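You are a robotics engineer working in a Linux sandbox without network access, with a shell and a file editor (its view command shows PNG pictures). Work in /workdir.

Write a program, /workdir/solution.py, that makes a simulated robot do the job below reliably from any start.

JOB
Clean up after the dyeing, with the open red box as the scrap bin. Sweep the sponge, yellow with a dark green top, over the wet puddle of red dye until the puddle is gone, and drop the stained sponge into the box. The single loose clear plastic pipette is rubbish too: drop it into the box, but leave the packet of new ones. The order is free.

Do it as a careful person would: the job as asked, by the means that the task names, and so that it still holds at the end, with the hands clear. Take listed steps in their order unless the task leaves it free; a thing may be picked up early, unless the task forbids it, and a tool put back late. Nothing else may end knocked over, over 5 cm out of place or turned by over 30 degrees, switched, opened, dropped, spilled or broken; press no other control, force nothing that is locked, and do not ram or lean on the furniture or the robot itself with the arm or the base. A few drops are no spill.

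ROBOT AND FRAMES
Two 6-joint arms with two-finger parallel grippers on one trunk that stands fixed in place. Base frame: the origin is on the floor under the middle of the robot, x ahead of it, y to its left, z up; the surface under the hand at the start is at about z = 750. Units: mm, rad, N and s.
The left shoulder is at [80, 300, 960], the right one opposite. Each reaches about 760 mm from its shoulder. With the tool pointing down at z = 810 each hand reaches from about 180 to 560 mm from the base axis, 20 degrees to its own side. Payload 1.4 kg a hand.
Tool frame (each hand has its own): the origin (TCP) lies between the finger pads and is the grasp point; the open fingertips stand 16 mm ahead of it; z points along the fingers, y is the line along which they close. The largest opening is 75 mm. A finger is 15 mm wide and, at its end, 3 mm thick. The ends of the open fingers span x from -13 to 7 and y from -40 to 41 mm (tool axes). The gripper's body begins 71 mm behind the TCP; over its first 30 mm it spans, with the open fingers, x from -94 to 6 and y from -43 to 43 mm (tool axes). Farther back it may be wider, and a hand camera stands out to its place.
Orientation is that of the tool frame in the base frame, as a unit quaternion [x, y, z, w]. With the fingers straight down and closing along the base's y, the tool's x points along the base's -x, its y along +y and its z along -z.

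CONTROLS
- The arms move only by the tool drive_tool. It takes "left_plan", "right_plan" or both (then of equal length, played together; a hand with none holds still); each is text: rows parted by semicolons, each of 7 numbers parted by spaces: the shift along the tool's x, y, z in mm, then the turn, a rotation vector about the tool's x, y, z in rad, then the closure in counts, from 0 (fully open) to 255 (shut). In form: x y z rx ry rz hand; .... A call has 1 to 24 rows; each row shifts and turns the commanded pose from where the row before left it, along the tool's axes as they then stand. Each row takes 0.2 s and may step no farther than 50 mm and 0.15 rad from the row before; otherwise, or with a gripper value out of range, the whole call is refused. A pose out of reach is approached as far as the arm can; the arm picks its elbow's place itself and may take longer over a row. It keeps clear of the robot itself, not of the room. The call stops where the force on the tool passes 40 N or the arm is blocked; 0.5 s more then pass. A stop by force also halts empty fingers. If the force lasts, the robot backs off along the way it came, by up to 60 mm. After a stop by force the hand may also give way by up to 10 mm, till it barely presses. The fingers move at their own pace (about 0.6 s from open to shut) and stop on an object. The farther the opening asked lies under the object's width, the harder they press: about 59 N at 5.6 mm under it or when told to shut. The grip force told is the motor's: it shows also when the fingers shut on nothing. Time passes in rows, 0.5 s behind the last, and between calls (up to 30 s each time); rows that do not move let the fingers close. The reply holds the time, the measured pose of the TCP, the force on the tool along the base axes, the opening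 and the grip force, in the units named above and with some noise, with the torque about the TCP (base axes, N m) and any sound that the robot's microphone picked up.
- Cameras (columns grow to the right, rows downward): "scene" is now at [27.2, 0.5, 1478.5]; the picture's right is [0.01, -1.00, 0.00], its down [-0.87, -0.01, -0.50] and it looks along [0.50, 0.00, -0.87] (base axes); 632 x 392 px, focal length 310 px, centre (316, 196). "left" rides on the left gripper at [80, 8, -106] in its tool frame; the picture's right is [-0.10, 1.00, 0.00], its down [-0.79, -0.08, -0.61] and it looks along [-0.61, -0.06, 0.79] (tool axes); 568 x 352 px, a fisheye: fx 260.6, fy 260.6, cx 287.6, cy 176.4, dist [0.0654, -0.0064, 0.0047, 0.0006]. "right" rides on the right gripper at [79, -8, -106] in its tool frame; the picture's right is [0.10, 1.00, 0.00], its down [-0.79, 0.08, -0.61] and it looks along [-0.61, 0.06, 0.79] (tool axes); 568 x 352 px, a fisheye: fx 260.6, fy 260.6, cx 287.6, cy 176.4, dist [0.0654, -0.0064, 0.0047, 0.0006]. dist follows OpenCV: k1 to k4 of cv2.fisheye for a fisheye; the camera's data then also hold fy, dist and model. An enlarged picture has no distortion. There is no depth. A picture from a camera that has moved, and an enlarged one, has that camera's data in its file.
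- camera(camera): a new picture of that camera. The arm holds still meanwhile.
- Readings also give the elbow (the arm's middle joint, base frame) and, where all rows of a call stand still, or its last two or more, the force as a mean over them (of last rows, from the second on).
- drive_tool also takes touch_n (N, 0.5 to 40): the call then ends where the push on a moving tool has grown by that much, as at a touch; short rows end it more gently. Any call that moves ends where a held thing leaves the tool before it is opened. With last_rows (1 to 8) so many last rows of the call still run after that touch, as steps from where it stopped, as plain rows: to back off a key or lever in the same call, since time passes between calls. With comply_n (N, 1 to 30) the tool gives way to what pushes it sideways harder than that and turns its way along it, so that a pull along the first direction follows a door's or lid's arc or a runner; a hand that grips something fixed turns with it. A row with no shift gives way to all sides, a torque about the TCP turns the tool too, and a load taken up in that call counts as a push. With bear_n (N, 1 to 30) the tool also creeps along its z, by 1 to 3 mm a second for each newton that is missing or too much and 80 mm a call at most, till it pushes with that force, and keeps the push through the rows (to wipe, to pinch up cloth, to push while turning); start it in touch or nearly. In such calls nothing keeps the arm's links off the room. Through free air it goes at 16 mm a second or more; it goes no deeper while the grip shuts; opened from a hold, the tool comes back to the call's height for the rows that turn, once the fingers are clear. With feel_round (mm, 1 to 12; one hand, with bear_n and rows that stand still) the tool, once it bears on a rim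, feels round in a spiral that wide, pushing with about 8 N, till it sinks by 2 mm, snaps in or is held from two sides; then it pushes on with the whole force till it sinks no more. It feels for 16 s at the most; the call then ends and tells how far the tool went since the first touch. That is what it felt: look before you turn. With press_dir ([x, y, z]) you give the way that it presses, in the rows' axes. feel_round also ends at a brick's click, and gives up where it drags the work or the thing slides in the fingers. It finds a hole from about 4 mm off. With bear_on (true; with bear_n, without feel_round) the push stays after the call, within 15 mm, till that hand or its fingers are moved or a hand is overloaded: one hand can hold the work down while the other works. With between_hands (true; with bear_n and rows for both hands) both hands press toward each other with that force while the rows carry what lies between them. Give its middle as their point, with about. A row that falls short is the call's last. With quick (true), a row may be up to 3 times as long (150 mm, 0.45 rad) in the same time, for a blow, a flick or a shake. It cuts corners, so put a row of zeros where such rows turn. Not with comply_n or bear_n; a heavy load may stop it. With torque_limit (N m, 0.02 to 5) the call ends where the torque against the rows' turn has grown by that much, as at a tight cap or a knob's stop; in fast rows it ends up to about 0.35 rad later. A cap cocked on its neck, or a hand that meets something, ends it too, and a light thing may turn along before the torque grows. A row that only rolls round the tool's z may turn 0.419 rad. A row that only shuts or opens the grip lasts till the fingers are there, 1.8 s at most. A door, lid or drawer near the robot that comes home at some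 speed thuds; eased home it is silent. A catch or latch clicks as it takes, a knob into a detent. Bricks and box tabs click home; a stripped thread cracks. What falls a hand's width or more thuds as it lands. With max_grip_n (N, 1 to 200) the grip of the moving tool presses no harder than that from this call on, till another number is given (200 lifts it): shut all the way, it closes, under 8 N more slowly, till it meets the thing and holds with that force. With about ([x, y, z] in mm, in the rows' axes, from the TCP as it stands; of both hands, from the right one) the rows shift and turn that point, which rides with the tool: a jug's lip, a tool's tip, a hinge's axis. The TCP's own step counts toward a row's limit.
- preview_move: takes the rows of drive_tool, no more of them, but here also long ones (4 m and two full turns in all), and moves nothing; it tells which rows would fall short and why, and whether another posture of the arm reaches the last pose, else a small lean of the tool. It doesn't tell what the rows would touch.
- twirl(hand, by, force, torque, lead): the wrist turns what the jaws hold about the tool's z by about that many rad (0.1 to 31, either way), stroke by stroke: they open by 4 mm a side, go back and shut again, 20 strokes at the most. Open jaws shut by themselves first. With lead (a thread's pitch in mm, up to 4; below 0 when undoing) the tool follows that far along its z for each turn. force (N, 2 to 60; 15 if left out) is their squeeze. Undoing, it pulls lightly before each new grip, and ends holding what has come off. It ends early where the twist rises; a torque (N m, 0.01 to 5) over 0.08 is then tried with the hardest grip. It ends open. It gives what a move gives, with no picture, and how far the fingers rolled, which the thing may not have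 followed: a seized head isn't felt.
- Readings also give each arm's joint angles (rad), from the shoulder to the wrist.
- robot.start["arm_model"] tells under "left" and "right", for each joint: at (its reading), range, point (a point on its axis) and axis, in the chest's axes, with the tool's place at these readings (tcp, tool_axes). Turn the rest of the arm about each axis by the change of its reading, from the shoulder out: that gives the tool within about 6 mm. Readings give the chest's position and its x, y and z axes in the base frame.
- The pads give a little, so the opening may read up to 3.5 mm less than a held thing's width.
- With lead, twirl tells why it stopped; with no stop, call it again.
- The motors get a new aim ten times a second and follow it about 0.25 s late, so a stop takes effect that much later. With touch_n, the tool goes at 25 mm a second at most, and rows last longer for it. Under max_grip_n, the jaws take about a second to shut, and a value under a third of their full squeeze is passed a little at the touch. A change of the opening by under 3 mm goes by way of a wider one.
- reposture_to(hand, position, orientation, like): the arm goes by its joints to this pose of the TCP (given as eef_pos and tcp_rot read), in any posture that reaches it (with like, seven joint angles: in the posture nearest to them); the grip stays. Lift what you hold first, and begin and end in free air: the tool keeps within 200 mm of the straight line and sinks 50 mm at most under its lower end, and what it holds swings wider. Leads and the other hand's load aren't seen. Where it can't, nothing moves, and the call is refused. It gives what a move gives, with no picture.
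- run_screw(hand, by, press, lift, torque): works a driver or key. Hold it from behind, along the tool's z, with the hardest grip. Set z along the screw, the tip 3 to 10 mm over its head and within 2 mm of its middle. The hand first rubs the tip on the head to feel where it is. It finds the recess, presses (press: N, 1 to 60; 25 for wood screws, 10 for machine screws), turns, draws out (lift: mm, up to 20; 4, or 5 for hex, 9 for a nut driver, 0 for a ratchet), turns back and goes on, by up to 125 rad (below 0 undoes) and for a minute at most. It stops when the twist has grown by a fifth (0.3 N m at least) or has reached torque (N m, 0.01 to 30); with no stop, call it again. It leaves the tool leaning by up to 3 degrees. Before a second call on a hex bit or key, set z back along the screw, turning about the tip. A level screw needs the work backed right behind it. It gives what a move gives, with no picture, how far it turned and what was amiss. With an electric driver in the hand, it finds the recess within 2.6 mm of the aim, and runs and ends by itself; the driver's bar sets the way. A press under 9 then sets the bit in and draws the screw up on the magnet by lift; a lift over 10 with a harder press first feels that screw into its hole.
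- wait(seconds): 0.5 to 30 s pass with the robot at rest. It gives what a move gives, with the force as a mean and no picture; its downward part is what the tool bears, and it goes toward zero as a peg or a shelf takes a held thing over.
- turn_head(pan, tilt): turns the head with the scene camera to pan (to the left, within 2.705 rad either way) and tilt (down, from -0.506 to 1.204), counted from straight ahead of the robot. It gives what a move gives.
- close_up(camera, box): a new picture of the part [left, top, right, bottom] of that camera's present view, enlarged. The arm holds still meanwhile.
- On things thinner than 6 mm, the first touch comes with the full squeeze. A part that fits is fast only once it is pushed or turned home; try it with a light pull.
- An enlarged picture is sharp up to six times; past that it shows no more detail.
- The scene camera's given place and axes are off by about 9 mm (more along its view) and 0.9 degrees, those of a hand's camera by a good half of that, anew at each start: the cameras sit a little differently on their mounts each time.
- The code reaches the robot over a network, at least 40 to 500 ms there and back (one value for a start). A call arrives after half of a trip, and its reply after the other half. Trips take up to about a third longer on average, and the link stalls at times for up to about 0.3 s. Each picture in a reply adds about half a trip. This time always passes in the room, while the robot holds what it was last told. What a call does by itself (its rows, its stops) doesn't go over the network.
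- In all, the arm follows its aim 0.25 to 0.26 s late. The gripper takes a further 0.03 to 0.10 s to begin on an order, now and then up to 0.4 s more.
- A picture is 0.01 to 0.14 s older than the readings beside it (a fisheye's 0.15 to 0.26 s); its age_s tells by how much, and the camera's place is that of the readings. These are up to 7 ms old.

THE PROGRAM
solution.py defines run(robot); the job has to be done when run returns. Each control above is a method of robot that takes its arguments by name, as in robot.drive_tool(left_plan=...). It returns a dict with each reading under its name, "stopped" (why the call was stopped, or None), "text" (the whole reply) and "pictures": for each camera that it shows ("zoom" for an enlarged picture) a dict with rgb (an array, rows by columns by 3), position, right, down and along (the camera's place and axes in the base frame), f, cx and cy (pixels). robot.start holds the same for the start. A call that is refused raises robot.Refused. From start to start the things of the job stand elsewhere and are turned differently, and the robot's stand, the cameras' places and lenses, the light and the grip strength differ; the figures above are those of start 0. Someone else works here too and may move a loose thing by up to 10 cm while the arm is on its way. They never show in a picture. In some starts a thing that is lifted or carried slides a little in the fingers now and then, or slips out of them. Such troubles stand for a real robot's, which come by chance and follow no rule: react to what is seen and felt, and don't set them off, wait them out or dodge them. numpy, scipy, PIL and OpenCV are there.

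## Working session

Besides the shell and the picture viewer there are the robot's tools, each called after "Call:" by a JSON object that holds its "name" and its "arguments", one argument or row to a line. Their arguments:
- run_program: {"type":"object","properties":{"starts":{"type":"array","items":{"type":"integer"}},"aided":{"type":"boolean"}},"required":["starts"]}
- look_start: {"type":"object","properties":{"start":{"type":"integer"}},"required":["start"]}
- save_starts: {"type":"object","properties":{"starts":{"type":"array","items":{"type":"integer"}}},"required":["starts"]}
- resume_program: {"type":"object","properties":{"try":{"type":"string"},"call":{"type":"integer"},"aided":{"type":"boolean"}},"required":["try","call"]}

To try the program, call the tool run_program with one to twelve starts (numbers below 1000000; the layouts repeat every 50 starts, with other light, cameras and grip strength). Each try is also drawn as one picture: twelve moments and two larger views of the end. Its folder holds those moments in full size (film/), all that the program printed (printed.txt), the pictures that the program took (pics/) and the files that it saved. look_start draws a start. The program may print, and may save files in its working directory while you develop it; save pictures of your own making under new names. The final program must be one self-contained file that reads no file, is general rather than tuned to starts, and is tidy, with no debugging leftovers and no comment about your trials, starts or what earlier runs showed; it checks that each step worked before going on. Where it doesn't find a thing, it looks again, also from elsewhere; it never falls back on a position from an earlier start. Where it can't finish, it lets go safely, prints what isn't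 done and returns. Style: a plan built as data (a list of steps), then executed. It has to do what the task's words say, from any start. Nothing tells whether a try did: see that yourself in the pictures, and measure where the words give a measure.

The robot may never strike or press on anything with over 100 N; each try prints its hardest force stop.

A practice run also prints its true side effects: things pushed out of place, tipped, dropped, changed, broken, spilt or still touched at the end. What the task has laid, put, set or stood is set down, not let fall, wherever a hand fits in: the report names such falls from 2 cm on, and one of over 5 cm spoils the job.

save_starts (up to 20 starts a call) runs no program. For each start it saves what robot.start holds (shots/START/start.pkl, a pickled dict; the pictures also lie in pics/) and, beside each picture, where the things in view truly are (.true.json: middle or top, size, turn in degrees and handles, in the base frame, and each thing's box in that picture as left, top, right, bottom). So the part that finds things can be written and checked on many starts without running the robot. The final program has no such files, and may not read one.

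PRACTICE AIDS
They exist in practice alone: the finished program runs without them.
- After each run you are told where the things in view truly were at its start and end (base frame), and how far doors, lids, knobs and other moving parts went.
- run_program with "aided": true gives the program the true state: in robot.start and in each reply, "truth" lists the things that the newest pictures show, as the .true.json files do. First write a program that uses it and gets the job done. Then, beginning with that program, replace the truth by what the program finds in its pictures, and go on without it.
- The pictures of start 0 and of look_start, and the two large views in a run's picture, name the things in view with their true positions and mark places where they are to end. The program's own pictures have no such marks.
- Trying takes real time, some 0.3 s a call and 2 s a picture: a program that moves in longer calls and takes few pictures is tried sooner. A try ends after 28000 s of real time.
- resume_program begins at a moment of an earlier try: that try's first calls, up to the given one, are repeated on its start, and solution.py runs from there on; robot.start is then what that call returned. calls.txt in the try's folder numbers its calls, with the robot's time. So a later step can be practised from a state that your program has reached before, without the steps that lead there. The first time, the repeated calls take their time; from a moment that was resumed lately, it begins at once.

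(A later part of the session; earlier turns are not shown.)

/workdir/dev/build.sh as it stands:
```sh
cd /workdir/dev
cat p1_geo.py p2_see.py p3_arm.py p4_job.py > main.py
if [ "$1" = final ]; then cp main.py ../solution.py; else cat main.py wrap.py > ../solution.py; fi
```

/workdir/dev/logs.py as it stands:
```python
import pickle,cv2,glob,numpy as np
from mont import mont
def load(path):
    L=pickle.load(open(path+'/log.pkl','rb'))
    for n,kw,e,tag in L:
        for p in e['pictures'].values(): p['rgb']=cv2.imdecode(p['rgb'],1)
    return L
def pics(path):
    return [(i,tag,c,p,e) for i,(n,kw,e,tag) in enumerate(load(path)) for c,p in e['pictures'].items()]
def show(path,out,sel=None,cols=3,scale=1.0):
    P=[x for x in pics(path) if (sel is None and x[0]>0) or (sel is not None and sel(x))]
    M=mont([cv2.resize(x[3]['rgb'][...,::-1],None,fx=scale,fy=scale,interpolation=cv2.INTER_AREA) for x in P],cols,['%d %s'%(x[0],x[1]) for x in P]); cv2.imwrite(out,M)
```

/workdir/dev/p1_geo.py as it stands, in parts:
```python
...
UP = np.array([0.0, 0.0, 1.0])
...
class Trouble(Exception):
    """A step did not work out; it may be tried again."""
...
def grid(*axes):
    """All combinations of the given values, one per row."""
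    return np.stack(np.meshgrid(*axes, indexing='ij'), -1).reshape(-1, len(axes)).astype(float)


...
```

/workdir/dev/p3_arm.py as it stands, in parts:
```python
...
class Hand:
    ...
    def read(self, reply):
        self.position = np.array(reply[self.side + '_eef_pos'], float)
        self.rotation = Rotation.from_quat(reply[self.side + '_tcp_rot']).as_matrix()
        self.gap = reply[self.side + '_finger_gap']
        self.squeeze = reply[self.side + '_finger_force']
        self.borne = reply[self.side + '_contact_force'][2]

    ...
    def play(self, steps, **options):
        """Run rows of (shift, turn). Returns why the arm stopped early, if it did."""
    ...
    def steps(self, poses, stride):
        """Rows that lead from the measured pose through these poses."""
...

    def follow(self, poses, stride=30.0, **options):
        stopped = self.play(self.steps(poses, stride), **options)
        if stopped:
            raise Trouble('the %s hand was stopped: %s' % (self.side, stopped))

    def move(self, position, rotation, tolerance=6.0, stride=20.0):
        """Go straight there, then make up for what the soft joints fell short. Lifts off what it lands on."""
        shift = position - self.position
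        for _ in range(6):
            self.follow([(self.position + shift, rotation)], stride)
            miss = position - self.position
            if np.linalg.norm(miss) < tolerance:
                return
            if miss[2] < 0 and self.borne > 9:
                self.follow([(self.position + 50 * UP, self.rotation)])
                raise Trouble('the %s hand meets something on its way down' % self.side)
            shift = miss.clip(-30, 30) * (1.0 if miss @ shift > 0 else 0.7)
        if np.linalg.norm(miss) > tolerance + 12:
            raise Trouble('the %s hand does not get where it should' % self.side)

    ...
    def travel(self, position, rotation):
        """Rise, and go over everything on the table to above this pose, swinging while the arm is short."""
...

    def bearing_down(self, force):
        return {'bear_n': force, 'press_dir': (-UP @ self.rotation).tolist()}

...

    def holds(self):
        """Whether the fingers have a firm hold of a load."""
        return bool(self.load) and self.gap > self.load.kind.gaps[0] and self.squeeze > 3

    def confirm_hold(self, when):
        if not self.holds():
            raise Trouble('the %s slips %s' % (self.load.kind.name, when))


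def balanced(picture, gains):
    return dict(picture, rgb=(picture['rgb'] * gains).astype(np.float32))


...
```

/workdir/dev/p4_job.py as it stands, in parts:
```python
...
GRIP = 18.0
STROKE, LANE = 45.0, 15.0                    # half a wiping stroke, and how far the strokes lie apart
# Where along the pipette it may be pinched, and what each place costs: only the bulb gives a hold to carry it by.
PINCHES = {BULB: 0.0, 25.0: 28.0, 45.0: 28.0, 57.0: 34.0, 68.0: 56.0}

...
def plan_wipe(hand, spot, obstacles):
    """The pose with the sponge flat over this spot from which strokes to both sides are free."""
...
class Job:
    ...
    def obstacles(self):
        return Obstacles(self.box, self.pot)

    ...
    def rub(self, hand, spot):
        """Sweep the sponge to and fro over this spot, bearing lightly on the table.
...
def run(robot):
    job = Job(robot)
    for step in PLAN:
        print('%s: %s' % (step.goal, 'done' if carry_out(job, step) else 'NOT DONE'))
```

```bash
cd /workdir/dev && cat p1_geo.py p2_see.py; cat wrap.py; cat t_rub.py; cat ev.py
```

```text
"""Clean up after the dyeing: bin the loose pipette, wipe up the dye, bin the sponge.

The head camera finds things, the hand cameras guide each grasp, and every step is
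checked by sight or by the fingers before the next one begins. Units: mm, rad, N.
"""
from collections import namedtuple

import cv2
import numpy as np
from scipy.spatial import cKDTree
from scipy.spatial.transform import Rotation

TABLE = 750.0
UP = np.array([0.0, 0.0, 1.0])
BOX_HALF, BOX_HEIGHT = 65.5, 97.0
RIM = TABLE + BOX_HEIGHT
SPONGE_SIZE, SPONGE_GREEN = np.array([90.0, 60.0, 32.0]), 8.0
PIPETTE_HALF, PIPETTE_RADIUS = 79.0, 6.3
BULB = -58.0                                 # the bulb's place along the pipette, from its middle
WORK_AREA = (250.0, 900.0, -480.0, 470.0)    # x and y limits of what the hands can work on


class Trouble(Exception):
    """A step did not work out; it may be tried again."""


# ---------------------------------------------------------------- geometry

def heading(yaw):
    yaw = np.asarray(yaw, float)
    return np.stack([np.cos(yaw), np.sin(yaw), 0 * yaw], -1)


def wrapped(angle, period=2 * np.pi):
    return (angle + period / 2) % period - period / 2


def turned(yaw):
    return Rotation.from_rotvec(np.multiply.outer(yaw, UP)).as_matrix()


def grid(*axes):
    """All combinations of the given values, one per row."""
    return np.stack(np.meshgrid(*axes, indexing='ij'), -1).reshape(-1, len(axes)).astype(float)


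def span(half, step):
    count = int(round(half / step))
    return np.arange(-count, count + 1) * step


def project(picture, points):
    """Pixel places of base-frame points."""
    d = np.asarray(points, float) - picture['position']
    x, y, z = d @ picture['right'], d @ picture['down'], d @ picture['along']
    if picture.get('model') == 'fisheye':
        r = np.hypot(x, y) + 1e-9
        t = np.arctan2(r, z)
        scale = t * np.polyval(np.r_[picture['dist'][::-1], 1.0], t * t) / r
    else:
        scale = 1 / np.maximum(z, 1e-3)
    return np.stack([picture['cx'] + picture['f'] * x * scale, picture['cy'] + picture['f'] * y * scale], -1)


def rays(picture, pixels):
    """Base-frame directions in which these pixels look."""
    xy = (np.asarray(pixels, float) - [picture['cx'], picture['cy']]) / picture['f']
    if picture.get('model') == 'fisheye':
        r = np.linalg.norm(xy, axis=-1, keepdims=True) + 1e-9
        t = r
        for _ in range(8):
            t = r / np.polyval(np.r_[picture['dist'][::-1], 1.0], t * t)
        xy = xy * np.tan(np.minimum(t, 1.5)) / r
    return xy[..., :1] * picture['right'] + xy[..., 1:] * picture['down'] + picture['along']


def on_level(picture, pixels, z):
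    """Where these pixels meet the level plane at height z."""
    d = rays(picture, pixels)
    return picture['position'] + d * (z - picture['position'][2]) / np.minimum(d[..., 2:], -1e-3)


def sample(image, pixels, outside=0.0):
    """Bilinear values of an image at a 2-D array of pixel places."""
    return cv2.remap(image, (pixels - 0.5).astype(np.float32), None, cv2.INTER_LINEAR,
                     borderMode=cv2.BORDER_CONSTANT, borderValue=(outside,) * 3)


def top_view(picture, area, z, step):
    """The picture laid onto a level plane (rows along x, columns along y), and each cell's place."""
    xs, ys = np.arange(area[0], area[1], step), np.arange(area[2], area[3], step)
    places = grid(xs, ys, [z]).reshape(len(xs), len(ys), 3)
    return sample(picture['rgb'], project(picture, places)), places


def around(point, half):
    return point[0] - half, point[0] + half, point[1] - half, point[1] + half


def within(point, area):
    return area[0] <= point[0] <= area[1] and area[2] <= point[1] <= area[3]


def ramp(value, low, high):
    return np.clip((value - low) / (high - low), 0, 1).astype(np.float32)


# ---------------------------------------------------------------- seeing

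Thing = namedtuple('Thing', 'place yaw score size', defaults=(None,))
WOOD = np.array([1.0, 0.66, 0.44])           # the table's colour once a picture is balanced


def apart(one, other):
    return np.linalg.norm((one.place - other.place)[:2])


def wood_gains(rgb):
    """Channel gains that take out a camera's colour cast, judged by the table's wood."""
    pixels = rgb[(rgb[..., 0] > 110) & (rgb[..., 0] < 245)] + 1.0
    tones, wood = pixels / pixels[:, :1], WOOD
    for spread in (0.6, 0.4, 0.25, 0.2):
        alike = tones[(abs(np.log(tones / wood)) < spread * np.array([1, 1, 1.7])).all(1)]
        if len(alike) > 500:
            wood = np.median(alike, 0)
    return WOOD / wood


def colours(rgb):
    """How much each pixel looks like each of the colours that matter, from 0 to 1."""
    r, g, b = cv2.split(cv2.GaussianBlur(rgb, (0, 0), 0.7) + 1.0)
    tint, lit = b / g - g / r, ramp(r, 25, 40)
    return {
        'red': ramp(g / r, 0.24, 0.17) * lit,
        'lining': np.maximum(ramp(tint, 0.08, 0.15) * ramp(g / r, 0.28, 0.38), ramp(b / r, 0.6, 0.7)),
        'green': ramp(g / r, 0.95, 1.15) * ramp(b / g, 0.85, 0.72) * ramp(g, 8, 14),
        'yellow': ramp(g / r, 0.42, 0.50) * ramp(tint, -0.15, -0.24) * ramp(g / r, 1.15, 0.95) * lit,
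        'wood': ramp(g / r, 0.44, 0.50) * ramp(abs(tint - 0.02), 0.15, 0.11) * ramp(r, 70, 90),
        'hand': ramp(r - b, 32, 22) * ramp(r, 105, 85) * ramp(g - b, 14, 9) * ramp(g / r, 0.35, 0.5),
    }


def blobs(mask, least):
    """The pixel places of each connected patch of a mask, the largest first."""
    _, labels, stats, _ = cv2.connectedComponentsWithStats(mask.astype(np.uint8))
    order = [i for i in np.argsort(-stats[:, 4]) if i and stats[i, 4] >= least]
    return [np.argwhere(labels == i)[:, ::-1] + 0.5 for i in order]


def softened(image, sigma=1.2):
    return cv2.GaussianBlur(image, (0, 0), sigma)


def cuboid_skin(size, step):
    """Points spread over the faces of an upright cuboid, with their outward normals."""
    ticks = [(np.arange(n) + 0.5) / n * s - s / 2 for s in size for n in [int(np.ceil(s / step))]]
    points, normals = [], []
    for axis, sign in grid([0, 1, 2], [-1, 1]).astype(int):
        face = grid(*[[sign * size[axis] / 2] if a == axis else ticks[a] for a in range(3)])
        points.append(face)
        normals.append(np.tile(np.eye(3)[axis] * sign, (len(face), 1)))
    return np.vstack(points), np.vstack(normals)


def stood(points, poses, z):
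    """The points of a thing for each of its poses (x, y, yaw) at height z."""
    return points @ turned(poses[:, 2]).transpose(0, 2, 1) + np.c_[poses[:, :2], np.full(len(poses), z)][:, None]


def best_pose(scores, guess, reach, shift, yaws):
    """The (x, y, yaw) within reach of the guess that scores best, and its score; searched from coarse to fine."""
    poses, turn = np.r_[guess[:2], 0.0] + grid(span(reach, shift), span(reach, shift), yaws), yaws[1] - yaws[0]
    for _ in range(6):
        score = np.hstack([scores(part) for part in np.array_split(poses, len(poses) // 5000 + 1)])
        best, shift, turn = poses[np.argmax(score)], shift / 2, turn / 2
        poses = best + grid(span(2 * shift, shift), span(2 * shift, shift), span(2 * turn, turn))
    return best, float(score.max())


def fit_cuboid(picture, skin, paints, guess, period, reach):
    """Place and yaw at which a painted cuboid matches the picture best.

    paints is a list of (which skin points, map of their colour).
    """
    points, normals = skin

    def scores(poses):
        world, outward = stood(points, poses, guess[2]), stood(normals, poses * [0, 0, 1], 0)
        sight = picture['position'] - world
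        weight = np.maximum((outward * sight).sum(-1), 0) / np.linalg.norm(sight, axis=-1) ** 3
        pixels = project(picture, world)
        match = sum((sample(paint, pixels[:, which], 0.5) * weight[:, which]).sum(1) for which, paint in paints)
        return match / weight.sum(1)

    pose, score = best_pose(scores, guess, reach, reach / 3, np.arange(0, period, np.pi / 12))
    return Thing(np.r_[pose[:2], guess[2]], pose[2], score)


def best_of(things, least):
    return max((thing for thing in things if thing.score > least), key=lambda thing: thing.score, default=None)


def find_box(picture):
    """The open box: red walls with a gold ribbon, under an opening that shows the pale lining."""
    paint = colours(picture['rgb'])
    hidden = 0.5 * paint['hand']
    inside = np.maximum.reduce([paint['lining'] * (1 - hidden), 0.7 * paint['green'], 0.6 * paint['yellow'], hidden])
    walls = np.maximum.reduce([paint['red'], 0.7 * paint['yellow'], hidden])
    skin = cuboid_skin([2 * BOX_HALF, 2 * BOX_HALF, BOX_HEIGHT], 10)
    opening = skin[1][:, 2] > 0
    paints = [(opening, softened(inside)), (~opening, softened(walls))]
    found = []
    for patch in blobs(cv2.dilate(paint['red'], np.ones((5, 5))) > 0.5, 300)[:6]:
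        guess = on_level(picture, patch, TABLE + BOX_HEIGHT / 2).mean(0) + [45, 0, 0]
        if within(guess, (330, 930, -450, 200)):
            found.append(fit_cuboid(picture, skin, paints, guess, np.pi / 2, 75))
    return best_of(found, 0.6)


def box_corners(box, margin=3.0):
    half = BOX_HALF + margin
    return grid([-half, half], [-half, half], [-BOX_HEIGHT / 2, BOX_HEIGHT / 2]) @ turned(box.yaw).T + box.place


def pot_shape():
    """Points on the pot's rim, on each rod of its handle, and on all the rest. It leans on the handle, along -x."""
    ring = heading(np.radians(np.arange(0, 360, 6)))
    rim = ring * (61 + 6 * np.exp(-(ring[:, :1] / 0.22) ** 2))
    rods = [np.linspace([-61, 15.5 * side, -4], [-174, 10 * side, -4], 24) for side in (-1, 1, -0.5, 0, 0.5)]
    bowl = [ring * radius - UP * np.interp(radius, [32, 40, 46, 52, 61], [52, 40, 26, 12, 0])
            for radius in (4, 12, 20, 28, 36, 42, 46, 50, 55)]
    hook = np.linspace([61, 0, 0], [86, 0, -4], 5)
    lean = Rotation.from_rotvec([0, -0.3, 0])
    return [lean.apply(part) + UP * 62 for part in (rim, *rods[:2], np.vstack([*rods[2:], *bowl, hook]))]


def pot_parts(pot):
    return [part @ turned(pot.yaw).T + pot.place for part in pot_shape()]


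def pot_outlines(pot):
    """The pot's rim and each rod of its handle, made a little wider."""
    wider = 2.5 * heading(np.arange(6) * np.pi / 3)
    return [(part[:, None] + wider).reshape(-1, 3) for part in pot_parts(pot)[:3]]


def find_pot(picture, area):
    """The melting pot, by edges that run along its rim and handle. Its place is on the table, under the bowl."""
    level, eye = TABLE + 50, np.asarray(picture['position'])
    view, _ = top_view(picture, area, level, 1.0)
    slopes = np.gradient(softened(np.log(view[..., 1] + 12), 1.2))
    across = 2 * np.arctan2(slopes[1], slopes[0])
    edges = softened(np.dstack([np.cos(across), np.sin(across)]) * ramp(np.hypot(*slopes), 0.02, 0.1)[..., None], 2.0)
    rim, *rods, _ = (part[::2] for part in pot_shape())
    points = np.vstack([rim, *rods])
    normals = np.r_[np.linspace(0, 2 * np.pi, len(rim), endpoint=False), np.full(len(points) - len(rim), np.pi / 2)]

    def scores(poses):
        world = stood(points, poses, TABLE)
        flat = eye + (world - eye) * (level - eye[2]) / (world[..., 2:] - eye[2])
        edge = sample(edges, (flat[..., :2] - [area[0], area[2]])[..., ::-1] + 0.5)
        match = (edge * heading(2 * (normals + poses[:, 2:]))[..., :2]).sum(-1)
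        return 0.65 * match[:, :len(rim)].mean(1) + 0.35 * match[:, len(rim):].mean(1)

    middle, reach = np.reshape(area, (2, 2)).mean(1), (area[1] - area[0]) / 2 - 50
    pose, score = best_pose(scores, middle, reach, 5.0, np.radians(np.arange(0, 360, 5)))
    return best_of([Thing(np.r_[pose[:2], TABLE], pose[2], score)], 0.42)


def behind(picture, bodies, places):
    """Which of these places the picture shows within the outline of a body, each given by its points."""
    mask = np.zeros(picture['rgb'].shape[:2], np.float32)
    for points in bodies:
        pixels = np.clip(project(picture, points), -20000, 20000)
        cv2.fillConvexPoly(mask, cv2.convexHull(pixels.astype(np.int32)), 1.0)
    return sample(mask, project(picture, places)) > 0.5


def behind_box(picture, box, places):
    return behind(picture, [box_corners(box)], places)


def find_sponge(picture, area):
    """The sponge on the table, however it lies. Its size is (along its yaw, across, upward)."""
    paint = colours(picture['rgb'])
    green, yellow = (softened(np.maximum(paint[name], 0.3 * paint['hand'])) for name in ('green', 'yellow'))
    lies = [((0, 1, 2), 2, 1), ((0, 1, 2), 2, -1), ((0, 2, 1), 1, 1), ((1, 2, 0), 1, 1)]
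    found = []
    for patch in blobs(green + yellow > 0.7, 150)[:8]:
        places = on_level(picture, patch, TABLE + 20)
        middle = np.median(places, 0)
        if not within(middle, area) or np.ptp(places, axis=0).max() < 45:
            continue
        for order, axis, sign in lies:
            size = SPONGE_SIZE[list(order)]
            skin = cuboid_skin(size, 6)
            scourer = sign * skin[0][:, axis] > SPONGE_SIZE[2] / 2 - SPONGE_GREEN
            fit = fit_cuboid(picture, skin, [(scourer, green), (~scourer, yellow)],
                             np.r_[middle[:2], TABLE + size[2] / 2], np.pi if axis == 2 else 2 * np.pi, 30)
            found.append(fit._replace(size=size))
            if fit.score > 0.78:
                return found[-1]
    return best_of(found, 0.58)


def find_puddle(picture, box):
    """The puddle: a round, deep red patch that lies flat on the wood. Its size is its radius."""
    step = 1.5
    view, places = top_view(picture, WORK_AREA, TABLE, step)
    paint = colours(view)
    found = []
    for patch in blobs((paint['red'] > 0.5) & ~behind_box(picture, box, places), 150):
        hull = cv2.convexHull(patch.astype(np.int32))
        centre, radius = cv2.minEnclosingCircle(hull)
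        ring = np.array(centre) + (radius + 5) * heading(np.linspace(0, 2 * np.pi, 40))[None, :, :2]
        on_wood = sample(paint['wood'], ring).mean()
        if 14 < radius * step < 60 and on_wood > 0.55 and cv2.contourArea(hull) > 0.45 * np.pi * radius ** 2:
            found.append(Thing(places[int(centre[1]), int(centre[0])], 0.0, on_wood * len(patch), radius * step))
    return best_of(found, 0)


# What is left after wiping: the place of the largest drop, if any, and the film of dye, at its reddest and as a map.
Stain = namedtuple('Stain', 'drop strength map')


def find_stain(picture, puddle, box):
    """What is redder than clean wood at the puddle's place and around it. None if the place is hidden."""
    view, places = top_view(picture, around(puddle.place, puddle.size + 55), TABLE, 0.5)
    view = softened(view, 2)
    r, g, b = cv2.split(view + 6.0)
    table = colours(view)['wood'] + ramp(g / r, 0.5, 0.44) * ramp(r, 40, 60) > 0.5
    table = cv2.morphologyEx(table.astype(np.uint8), cv2.MORPH_CLOSE, np.ones((15, 15))) > 0
    table &= ~behind(picture, [box_corners(box, 12)], places)
    beyond = np.linalg.norm((places - puddle.place)[..., :2], axis=-1) - puddle.size
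    spot, surround = beyond < 0, table & (beyond > 15)
    if table[spot].mean() < 0.6 or surround.sum() < 8000:
        return None
    tone = np.log(r / g)
    ground = np.maximum(cv2.morphologyEx(tone, cv2.MORPH_OPEN, np.ones((41, 41))), np.median(tone[surround]))
    drops = blobs((tone > ground + 0.22) & table & (beyond < 50), 4)
    drop = places[tuple(drops[0].mean(0)[::-1].astype(int))] if drops else None
    film = np.where(g < 0.3 * r, 0.3, np.log(r * b / (g * g)))
    film = softened(np.where(table, film - np.median(film[surround]), 0).astype(np.float32), 12)
    return Stain(drop, float(film[spot].max()), film[beyond < 25])


def haze_map(picture, area, bodies):
    """Narrow strips with more blue than wood and bamboo have: clear plastic adds it to what lies under it.

    Gives this haze in 1 mm cells, and which cells are seen and not behind one of the bodies.
    """
    view, places = top_view(picture, area, TABLE + PIPETTE_RADIUS, 0.5)
    r, g, b = cv2.split(view + 4.0)
    seen = ((view.max(-1) > 0) & ~behind(picture, bodies, places))[::2, ::2]
    haze = softened(b - 0.82 * g * np.sqrt(g / r), 1.4)[::2, ::2]
    disc = cv2.getStructuringElement(cv2.MORPH_ELLIPSE, (21, 21))
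    ground = cv2.erode(np.where(seen, softened(haze, 1.0), 255), disc)
    ground = softened(cv2.dilate(np.where(seen, ground, -255), disc).clip(-30), 1.0)
    return np.clip(haze - ground, -3, 18) * seen, np.float32(seen)


def pipette_pattern(step, focus):
    """Cells over a pipette near one place along it, as (along, across) from its middle, and the haze due in each."""
    along = span(88, step)
    cells = np.stack(np.meshgrid(along[abs(along - focus) < 110], span(10, step)), -1)
    half = np.interp(cells[..., 0], [-81, -78, -73, -43, -35, 28, 50, 77, 81],
                     [-1.5, 4, 6.5, 6.5, 3.8, 3.8, 2.7, 1.2, -1.5])
    depth = half - abs(cells[..., 1])
    return cells, ramp(depth, -1.3 * step, 1.3 * step) * (1 + 0.7 * ramp(depth, 3.5, 1))


def map_patches(image, poses, cells):
    """What a map of 1 mm cells holds at these cells around each pose (row, column, yaw)."""
    places = cells.reshape(-1, 2) @ turned(poses[:, 2])[:, :2, :2].transpose(0, 2, 1) + poses[:, None, :2]
    return sample(image, places.reshape(-1, cells.shape[1], 2)[..., ::-1] + 0.5).reshape(-1, *cells.shape[:2])


def likeness(patches, seen, pattern, axis):
    """Correlation of the seen part of each patch with the pattern, apart from their means along these axes."""
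    count = seen.sum(axis, keepdims=True) + 1e-3
    patches, pattern = (each - (each * seen).sum(axis, keepdims=True) / count for each in (patches, pattern))
    power = ((seen * patches ** 2).sum((1, 2)) + 100) * ((0.3 + 0.7 * seen) * pattern ** 2).sum((1, 2))
    return (seen * patches * pattern).sum((1, 2)) / np.sqrt(power)


def pipette_candidates(haze, yaws, focus):
    """Poses (row, column, yaw) in a haze map at which a pipette's outline fits roughly."""
    cells, pattern = pipette_pattern(2, focus)
    haze, reach = softened(haze), span(np.hypot(*haze.shape) / 2, 2)
    everywhere = np.stack(np.meshgrid(reach, reach), -1)
    grain = np.float32(everywhere.sum(-1) % 4 / 4)
    found = []
    for yaw in yaws:
        middle = np.r_[np.array(haze.shape) / 2, yaw]
        fit = cv2.matchTemplate(map_patches(haze, middle[None], everywhere)[0] + grain, pattern, cv2.TM_CCOEFF_NORMED)
        _, score, _, (column, row) = cv2.minMaxLoc(fit)
        found.append((score, middle + turned(yaw) @ [*(everywhere[row, column] - cells[0, 0]), 0]))
    distinct = []
    for _, pose in sorted(found, key=lambda match: -match[0]):
        if all(np.linalg.norm((pose - other)[:2]) > 60 or abs(wrapped(pose[2] - other[2])) > 0.2 for other in distinct):
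            distinct.append(pose)
    return distinct[:8]


def find_pipette(picture, area, least, bodies, yaws=span(np.pi, 0.043), focus=0.0):
    """The loose pipette; its yaw points from the bulb to the tip.

    It has to fit as a whole, and also in what sets it apart from any straight line.
    """
    haze, seen = haze_map(picture, area, bodies)
    cells, pattern = pipette_pattern(1, focus)
    found = []
    for best in pipette_candidates(haze, yaws, focus):
        for reach, slide, shift, turn in ((60, 4, 1.2, 0.02), (9, 3, 1, 0.015), (2.4, 0.8, 0.3, 0.005)):
            poses = best + grid(span(reach, slide), span(2 * shift, shift), span(2 * turn, turn)) @ turned(best[2]).T
            patches = map_patches(haze, poses, cells), map_patches(seen, poses, cells)
            fits = np.array([likeness(*patches, pattern, axis) for axis in ((-2, -1), -1)])
            pick = np.argmax(fits.sum(0))
            best = poses[pick]
        found.append(Thing(np.r_[best[:2] + [area[0], area[2]], TABLE + PIPETTE_RADIUS], best[2], fits[:, pick].min()))
    return best_of(found, least)


def camera_shift(pictures, position, rotation, gap):
    """How far a hand's camera sits from its stated place (tool axes), told by the open fingertips.

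    The pictures are from different poses, the last one from the pose given: only the
    fingers are dark in all of them. None if the fingertips are not made out.
    """
    picture = pictures[-1]
    dark = True
    for each in pictures:
        r, _, b = cv2.split(softened(each['rgb'], 0.7))
        dark &= r < np.where(b > 0.8 * r, 0.45, 0.3) * np.percentile(r, 92)
    patches = blobs(cv2.morphologyEx(dark.astype(np.uint8), cv2.MORPH_OPEN, np.ones((2, 2))), 2000)
    if not patches:
        return None
    fingers = np.vstack(patches)
    lhs, rhs = [], []
    for side in (-1, 1):
        tip = position + rotation @ [4.0, side * (gap / 2 + 1.7), 16.0]
        near = fingers[(abs(fingers - project(picture, tip)) < 32).all(1)]
        if len(near) < 30:
            return None
        top = near[near[:, 1] < near[:, 1].min() + 2.5]
        ray = rays(picture, [top[:, 0].mean(), top[:, 1].min() - 1.5])
        across = np.eye(3) - np.outer(ray, ray) / (ray @ ray)
        lhs.append(across)
        rhs.append(across @ (tip - picture['position']))
    shift, misfit = np.linalg.lstsq(np.vstack(lhs), np.hstack(rhs), rcond=None)[:2]
    return shift @ rotation if np.linalg.norm(shift) < 26 and misfit[0] < 5 else None


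# ---- development wrapper ----
import pickle as _pk, sys as _sys, time as _time
_TRACE = []; _last = None
def _who():
    f, names = _sys._getframe(2), []
    while f:
        if isinstance(f.f_locals.get('self'), Job) and not f.f_code.co_name.startswith('<'): names.append(f.f_code.co_name)
        f = f.f_back
    return '/'.join(names[::-1][1:] or names)
def _restart(robot):
    d = _pk.load(open('/workdir/shots/%s/start.pkl' % open('/workdir/dev/resume.txt').read().strip(), 'rb'))
    d.update({k: v for k, v in robot.drive_tool(left_plan='0 0 0 0 0 0 0', right_plan='0 0 0 0 0 0 0').items() if k != 'pictures'}); return d
class _Spy:
    def __init__(s, robot):
        s._r = robot; s.start = robot.start if 'arm_model' in robot.start and len(robot.start.get('pictures', {})) == 3 else _restart(robot); s.Refused = robot.Refused; s.log = []; s.t = 0
        s._add('start', {}, s.start, '')
    def _add(s, n, kw, r, tag):
        e = {k: v for k, v in r.items() if k != 'pictures'}
        e['pictures'] = {c: {k: (v if k != 'rgb' else cv2.imencode('.png', np.ascontiguousarray(v))[1]) for k, v in p.items()} for c, p in r.get('pictures', {}).items()}
        s.log.append((n, kw, e, tag)); s.t = r.get('time', s.t)
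        if r.get('stopped'): _note('STOP ' + r['stopped'])
    def __getattr__(s, n):
        f = getattr(s._r, n)
        def g(**kw):
            r = f(**kw); s._add(n, kw, r, _who()); return r
        return g
def _fmt(v):
    if isinstance(v, Thing): return '%s yaw %.0f s %.3f %s' % (v.place.round(1), np.degrees(v.yaw), v.score, np.round(v.size, 1) if v.size is not None else '')
    if isinstance(v, Stain):
        global _last
        d = (_last - v.map).max() if _last is not None and _last.shape == v.map.shape else -1; _last = v.map
        return '%s strength %.3f mean %.3f change %.3f' % (None if v.drop is None else v.drop.round(0), v.strength, v.map.mean(), d)
    if isinstance(v, Choice): return '%s ypr%s cost %.0f along %.0f' % (v.position.round(0), np.round(Rotation.from_matrix(v.rotation @ FINGERS_DOWN).as_euler('ZXY', degrees=True)[[0, 2, 1]] * [1, -1, 1]), v.cost, v.along)
    return str(np.round(v, 1)) if isinstance(v, np.ndarray) else str(v)
def _note(t): _TRACE.append('%d t%.0f %s' % (len(_spy.log) - 1, _spy.t, t))
_lg = Hand.let_go
def _let_go(h, o):
    if not h.load: _note('SWUNG at %s gap %.1f' % (h.position.round(0), h.gap)); return _lg(h, o)
    _note('LET GO %s at %s gap %.1f planned pts %s' % (h.load.kind.name, h.position.round(0), h.gap, placed(h.load.points, h.position, h.rotation).mean(0).round(0)))
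    if 'truth' in _spy.start:
        r = _spy.camera(camera=h.side); r2 = _spy.camera(camera='scene')
        T = {t['name']: t for t in r['truth'] + r2['truth']}
        _note('   truth ' + ' '.join('%s %s' % (n, T[n]['centre']) for n in (h.load.kind.name, 'gift box') if n in T))
    _lg(h, o)
Hand.let_go = _let_go
def _traced(name, f):
    def g(*a, **k):
        v = f(*a, **k); _note('%s %s' % (name, _fmt(v))); return v
    return g
for _n in [n for n in list(globals()) if n.startswith(('find_', 'plan_')) and n != 'plan_grasp' or n in ('camera_shift', 'sponge_grasp')]: globals()[_n] = _traced(_n, globals()[_n])
_pg = Job.grip
def _grip(s, hand, load):
    _note('GRIP %s %s at %s' % (hand.side, _fmt(load.grasp), hand.position.round(0))); _pg(s, hand, load); _note('   gap %.1f' % hand.gap)
Job.grip = _grip
_pt = Job.pipette_taker
def _taker(s, p):
    h, g = _pt(s, p); _note('TAKER %s %s' % (h.side, _fmt(g))); return h, g
Job.pipette_taker = _taker
_print = print
def print(*a): _print(*a); _note('PRINT ' + ' '.join(map(str, a)))
_run = run
def run(robot):
    global _spy
    _spy = _Spy(robot)
    import os
    if os.path.exists('/workdir/dev/short'): del PLAN[2:]
    try: _run(_spy)
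    finally:
        _pk.dump(_spy.log, open('log.pkl', 'wb')); open('trace.txt', 'w').write('\n'.join(_TRACE) + '\n')
import sys
from logs import *
from main import *
L=load('../runs/'+sys.argv[1]); a,b=int(sys.argv[2]),int(sys.argv[3]); prev=None
for i,(n,kw,e,tag) in enumerate(L):
    if n!='drive_tool' or 'right_plan' not in kw: continue
    p=np.array(e['right_eef_pos']); R=Rotation.from_quat(e['right_tcp_rot']).as_matrix()
    if a<=i<=b:
        rows=np.array([r.split() for r in kw['right_plan'].split(';')],float); sh=prev[1]@rows[:,:3].sum(0)
        ypr=np.round(Rotation.from_matrix(R@FINGERS_DOWN).as_euler('ZXY',degrees=True)[[0,2,1]]*[1,-1,1]).astype(int)
        T={t['name']:t['centre'] for t in e.get('truth',[])}
        print(i,'B' if 'bear_n' in kw else ' ','r%d'%len(rows),'cmd',sh.round().astype(int),'->',p.round().astype(int),ypr,'F',np.round(e['right_contact_force']).astype(int),'g%.0f'%e['right_finger_gap'],np.array(T.get('sponge',[0])).astype(int),np.array(T.get('gift box',[0])).astype(int)[:2],(e['stopped'] or '')[:45])
    prev=p,R
import sys,glob
from logs import *
from main import *
V=[]
for run in sorted(glob.glob('../runs/%s_*'%sys.argv[1]),key=lambda r:int(r.split('start')[1])):
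    L=load(run); last={}; ev=[]
    for i,(n,kw,e,tag) in enumerate(L):
        for t in e.get('truth',[]):
            if t['name'] in ('pipette','sponge','gift box'):
                v=np.array(t['centre']); o=last.get(t['name']); last[t['name']]=v
                if o is not None and np.linalg.norm(v-o)>(3 if t['name']=='gift box' else 7) and (t['name']=='gift box' or 'rub' not in tag and max(v[2],o[2])<(763 if t['name']=='pipette' else 790)): ev.append('%d:%s%s@%s'%(i,t['name'][:3],(v-o).astype(int),tag.split('/')[-1][:8]))
    tr=open(run+'/trace.txt').read().splitlines()
    st=[l.split('strength')[1].split()[0] for l in tr if 'strength' in l]
    g=[int(l.split()[0]) for l in tr if 'GRIP right' in l and 'along 0' in l]
    gaps=g and ['%.0f'%e['right_finger_gap'] for n,kw,e,t in L[g[0]+1:g[0]+4]]
    print(run.split('/')[-1],'stain',*st,'| gaps',*gaps,'|',*ev,'|',*[l.split(': ')[-1] for l in tr if ('PRINT' in l and not l.endswith(': done')) or 'STOP' in l],'swings',sum('SWUNG' in l for l in tr),'relay',sum('plan_set_down' in l for l in tr))
    w=[l for l in tr if 'find_puddle [' in l]
    if not w or not st: continue
    c=np.array(w[0].split('[')[1].split(']')[0].split(),float); g=wood_gains(L[0][2]['pictures']['scene']['rgb'])
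    k=[int(l.split()[0]) for l in tr if 'strength' in l]
    ims=[top_view(balanced(L[j][2]['pictures']['zoom'],g),around(c,100),TABLE,1.25)[0][::-1,::-1,::-1] for j in (int(w[0].split()[0]),k[0],k[-1])]
    im=np.clip(np.vstack(ims),0,255).astype(np.uint8).copy(); cv2.putText(im,run.split('start')[1],(2,14),0,0.5,(255,255,255)); V.append(im)
cv2.imwrite('../out/m.png',np.hstack(V))
```

```bash
cd /workdir && grep -n "def rub" -A32 runs/024_start114/solution.py; grep -n "def rub" -A28 dev/out/p4_job_v4.py; cd dev; python t_rub.py 025_start105 60 83
```

```text
1193:    def rub(self, hand, spot):
1194-        """Sweep the sponge to and fro over this spot, bearing lightly on the table.
1195-
1196-        The drag makes the hand trail its aim, so each stroke is made longer by what the last one fell short.
1197-        """
1198-        flat = plan_wipe(hand, spot, self.obstacles())
1199-        hand.travel(flat.position, flat.rotation)
1200-        hand.move(flat.position + 15 * UP, flat.rotation, tolerance=4)
1201-        hand.confirm_hold('on the way to the puddle')
1202-        hand.touch_down(3)
1203-        self.sponge_used = True
1204-        across = flat.rotation[:, 1]
1205-        along = np.cross(across, UP)
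1206-        strain = np.zeros(3)                 # by how much the aim has run ahead of the hand
1207-        for lane in (0, 0, LANE, LANE, 0, -LANE, -LANE, 0):
1208-            lag = strain @ across
1209-            middle = np.r_[flat.position[:2], hand.position[2]] + lane * along - lag * across
1210-            ends = [middle + side * (STROKE + min(abs(lag), 40)) * across for side in (1, -1)]
1211-            hand.follow([(end, hand.rotation) for end in ends], stride=20, **hand.bearing_down(4))
1212-            strain += (ends[-1] - hand.position) * [1, 1, 0]
1213-            if not hand.holds():
1214-                break
1215-        hand.follow([(hand.position - strain + 70 * UP, flat.rotation)])
1216-        hand.confirm_hold('while wiping')
1217-
1218-    # steps
1219-
1220-    def get_ready(self):
1221-        """Move the hands out of the view, and find out how their cameras sit."""
1222-        self.turn_head(self.HEAD_POSES[0])
1223-        for hand in self.hands:
1224-            pictures = [balanced(self.robot.start['pictures'][hand.side], hand.gains)]
1225-            hand.park()
441:    def rub(self, hand, spot):
442-        """Sweep the sponge to and fro over this spot, bearing lightly on the table."""
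443-        flat = plan_wipe(hand, spot, self.obstacles())
444-        hand.travel(flat.position, flat.rotation)
445-        hand.move(flat.position + 15 * UP, flat.rotation, tolerance=4)
446-        hand.touch_down(3)
447-        self.sponge_used = True
448-        across = flat.rotation[:, 1]
449-        along = np.cross(across, UP)
450-        strain = np.zeros(3)                 # by how much the hand's aim has run ahead of the hand
451-        for lane in (0, LANE, -LANE, 0):
452-            here = np.r_[flat.position[:2], hand.position[2]]
453-            ends = [here + lane * along + side * STROKE * across for side in (1, -1, 1, -1, 0)]
454-            hand.follow([(end, hand.rotation) for end in ends], stride=20, **hand.bearing_down(4))
455-            strain += (ends[-1] - hand.position) * [1, 1, 0]
456-            if not hand.holds():
457-                raise Trouble('the sponge slipped out while wiping')
458-        hand.follow([(hand.position - strain + 70 * UP, flat.rotation)])
459-
460-    # steps
461-
462-    def get_ready(self):
463-        """Move the hands out of the view, and find out how their cameras sit."""
464-        self.turn_head(self.HEAD_POSES[0])
465-        for hand in self.hands:
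466-            pictures = [balanced(self.robot.start['pictures'][hand.side], hand.gains)]
467-            hand.park()
468-            for turn in (0.4, -0.8, 0.0):
469-                if hand.camera_shift is None:
60   r17 cmd [ 77 -69   6] -> [ 490 -171  914] [17 21  1] F [9 3 0] g26 [ 494 -169  901] [632 -93] 
61   r7 cmd [   0   -3 -120] -> [ 495 -173  805] [16 22  0] F [-2  0  2] g26 [ 500 -172  793] [632 -93] 
62   r1 cmd [ -6  -1 -12] -> [ 488 -175  792] [16 21  0] F [0 1 2] g26 [ 493 -174  780] [632 -93] 
63 B r7 cmd [0 0 0] -> [ 489 -175  778] [16 21  0] F [-1  0  4] g26 [ 494 -174  768] [632 -93] 
64 B r7 cmd [0 0 0] -> [ 490 -175  776] [16 21  0] F [-3 -1  5] g26 [ 495 -174  767] [632 -93] 
65 B r4 cmd [-19  65   0] -> [ 481 -127  775] [15 23 -3] F [ 1 -4  5] g26 [ 488 -133  767] [632 -93] 
66 B r7 cmd [  32 -130    0] -> [ 513 -216  771] [18 25  3] F [-7  4  7] g26 [ 519 -209  767] [632 -93] 
67 B r7 cmd [-48 124   0] -> [ 495 -138  770] [13 27 -6] F [-3 -8  9] g27 [ 504 -146  766] [632 -93] 
68 B r7 cmd [  22 -131    0] -> [ 510 -197  768] [20 29  7] F [-3  7 11] g26 [ 515 -189  767] [632 -93] 
69 B r7 cmd [-38 133   0] -> [ 504 -157  770] [ 10  28 -11] F [ -2 -11  13] g25 [ 513 -168  766] [632 -93] 
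70 B r8 cmd [  37 -142    0] -> [ 514 -187  768] [21 26 10] F [-9  8 16] g24 [ 517 -178  767] [632 -93] 
71 B r9 cmd [-50 155   0] -> [ 507 -147  770] [ 11  26 -12] F [ -3 -13  16] g24 [ 516 -158  766] [632 -93] 
72 B r9 cmd [  39 -172    0] -> [ 522 -188  768] [21 25 13] F [-10   9  17] g23 [ 525 -178  768] [632 -93] 
73 B r10 cmd [-77 163   0] -> [ 512 -142  770] [ 10  29 -12] F [ -3 -13  17] g23 [ 522 -154  767] [632 -93] 
74 B r10 cmd [  20 -182    0] -> [ 525 -190  768] [23 31 12] F [-7 10 17] g23 [ 529 -178  768] [632 -93] 
75 B r10 cmd [-94 160   0] -> [ 508 -136  769] [  8  36 -10] F [  1 -13  17] g24 [ 520 -148  767] [632 -93] 
76 B r10 cmd [   8 -185    0] -> [ 519 -207  766] [24 38  8] F [-3 10 15] g23 [ 526 -196  768] [632 -93] 
77 B r10 cmd [-83 163   0] -> [ 494 -138  768] [ 7 40 -9] F [  4 -13  18] g24 [ 508 -149  767] [632 -93] 
78 B r10 cmd [  22 -181    0] -> [ 508 -203  766] [25 39 10] F [-5 12 16] g23 [ 516 -192  768] [632 -93] 
79   r10 cmd [229 132 111] -> [ 630 -199  779] [14 21 -2] F [-5  0 22] g24 [ 621 -198  766] [720 -84] 
80   r3 cmd [-15  -3  55] -> [ 614 -202  773] [13 18 -4] F [10  2  5] g24 [ 619 -199  766] [720 -84] 
81   r2 cmd [ 2  1 30] -> [ 604 -208  777] [13 17 -4] F [1 2 2] g24 [ 610 -207  768] [720 -84] 
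82   r2 cmd [12  7 30] -> [ 602 -212  793] [14 17 -3] F [-5 -2 -2] g24 [ 607 -212  780] [720 -84] 
83   r2 cmd [14 10 30] -> [ 619 -204  828] [14 22 -2] F [-3 -1 -1] g24 [ 624 -205  814] [720 -84] 
```

```bash
cd /workdir/dev && cp p4_job.py out/p4_job_v5.py && cp p3_arm.py out/p3_arm_v5.py && python - <<'EOF'
import re
s=open('p3_arm.py').read()
old=s[s.index("    def bearing_down(self, force):"):s.index("    def holds(self):")]
new='''    def slide(self, shift, axes, force=None):
        """Shift the aim without turning it, bearing down with this force if one is given.

        Drag twists the soft wrist but not the aim, so axes are the tool's axes as they stand in free air.
        """
        count = 1 + int(np.linalg.norm(shift) / 20)
        options = bearing_down(force, axes) if force else {}
        self.run([np.r_[shift @ axes / count, 0, 0, 0]] * count, **options)

    def touch_down(self, force):
        """Sink until the hand bears lightly on what is under it."""
        for _ in range(3):
            height = self.position[2]
            self.play([np.zeros(6)] * 7, **bearing_down(force, self.rotation))
            if height - self.position[2] < 8:
                return

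'''
s=s.replace(old,new)
old=s[s.index("    def follow(self, poses"):s.index("    def move(self, position")]
new='''    def run(self, steps, **options):
        stopped = self.play(steps, **options)
        if stopped:
            raise Trouble('the %s hand was stopped: %s' % (self.side, stopped))

    def follow(self, poses, stride=30.0):
        self.run(self.steps(poses, stride))

'''
s=s.replace(old,new)
s=s.replace('''def balanced(picture, gains):''','''def bearing_down(force, axes):
    return {'bear_n': force, 'press_dir': (-UP @ axes).tolist()}


def balanced(picture, gains):''')
open('p3_arm.py','w').write(s)

s=open('p4_job.py').read()
old=s[s.index("    def rub(self, hand, spot):"):s.index("    # steps\n")]
new='''    def rub(self, hand, spot):
        """Sweep the sponge to and fro over this spot, bearing lightly on the table.

        The drag makes the hand trail its aim, so each stroke is made longer by what the last ones fell short.
        """
        flat = plan_wipe(hand, spot, self.obstacles())
        hand.travel(flat.position, flat.rotation)
        hand.move(flat.position + 15 * UP, flat.rotation, tolerance=4)
        hand.confirm_hold('on the way to the puddle')
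        hand.touch_down(3)
        self.sponge_used = True
        across = flat.rotation[:, 1]
        along = np.cross(across, UP)
        aim, lags = hand.position * [1, 1, 0], {1: 20.0, -1: 20.0}
        try:
            for lane, side in grid(LANES, [1, -1]):
                end = flat.position * [1, 1, 0] + lane * along + side * (STROKE + lags[side]) * across
                shift, aim = end - aim, end
                hand.slide(shift, flat.rotation, force=3)
                lags[side] = np.clip((lags[side] + side * (aim - hand.position) @ across) / 2, 0, 32)
                hand.confirm_hold('while wiping')
        finally:
            slack = ((hand.position - aim) @ across).clip(-32, 32) * across
            hand.slide(0.8 * slack + 15 * UP, flat.rotation)
            hand.slide(50 * UP, flat.rotation)
        hand.confirm_hold('after wiping')

'''
s=s.replace(old,new)
s=s.replace('''STROKE, LANE = 45.0, 15.0                    # half a wiping stroke, and how far the strokes lie apart
''','''STROKE, LANE = 45.0, 15.0                    # half a wiping stroke, and how far the strokes lie apart
LANES = [0.0, 0.0, LANE, LANE, 0.0, -LANE, -LANE]
''')
open('p4_job.py','w').write(s)
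EOF
grep -n "follow(.*\*\*\|bearing_down" p*.py; cat build.sh; sh build.sh; python -c "import main"; ls short 2>/dev/null
```

```text
p3_arm.py:263:        options = bearing_down(force, axes) if force else {}
p3_arm.py:270:            self.play([np.zeros(6)] * 7, **bearing_down(force, self.rotation))
p3_arm.py:283:def bearing_down(force, axes):
cd /workdir/dev
cat p1_geo.py p2_see.py p3_arm.py p4_job.py > main.py
if [ "$1" = final ]; then cp main.py ../solution.py; else cat main.py wrap.py > ../solution.py; fi
```

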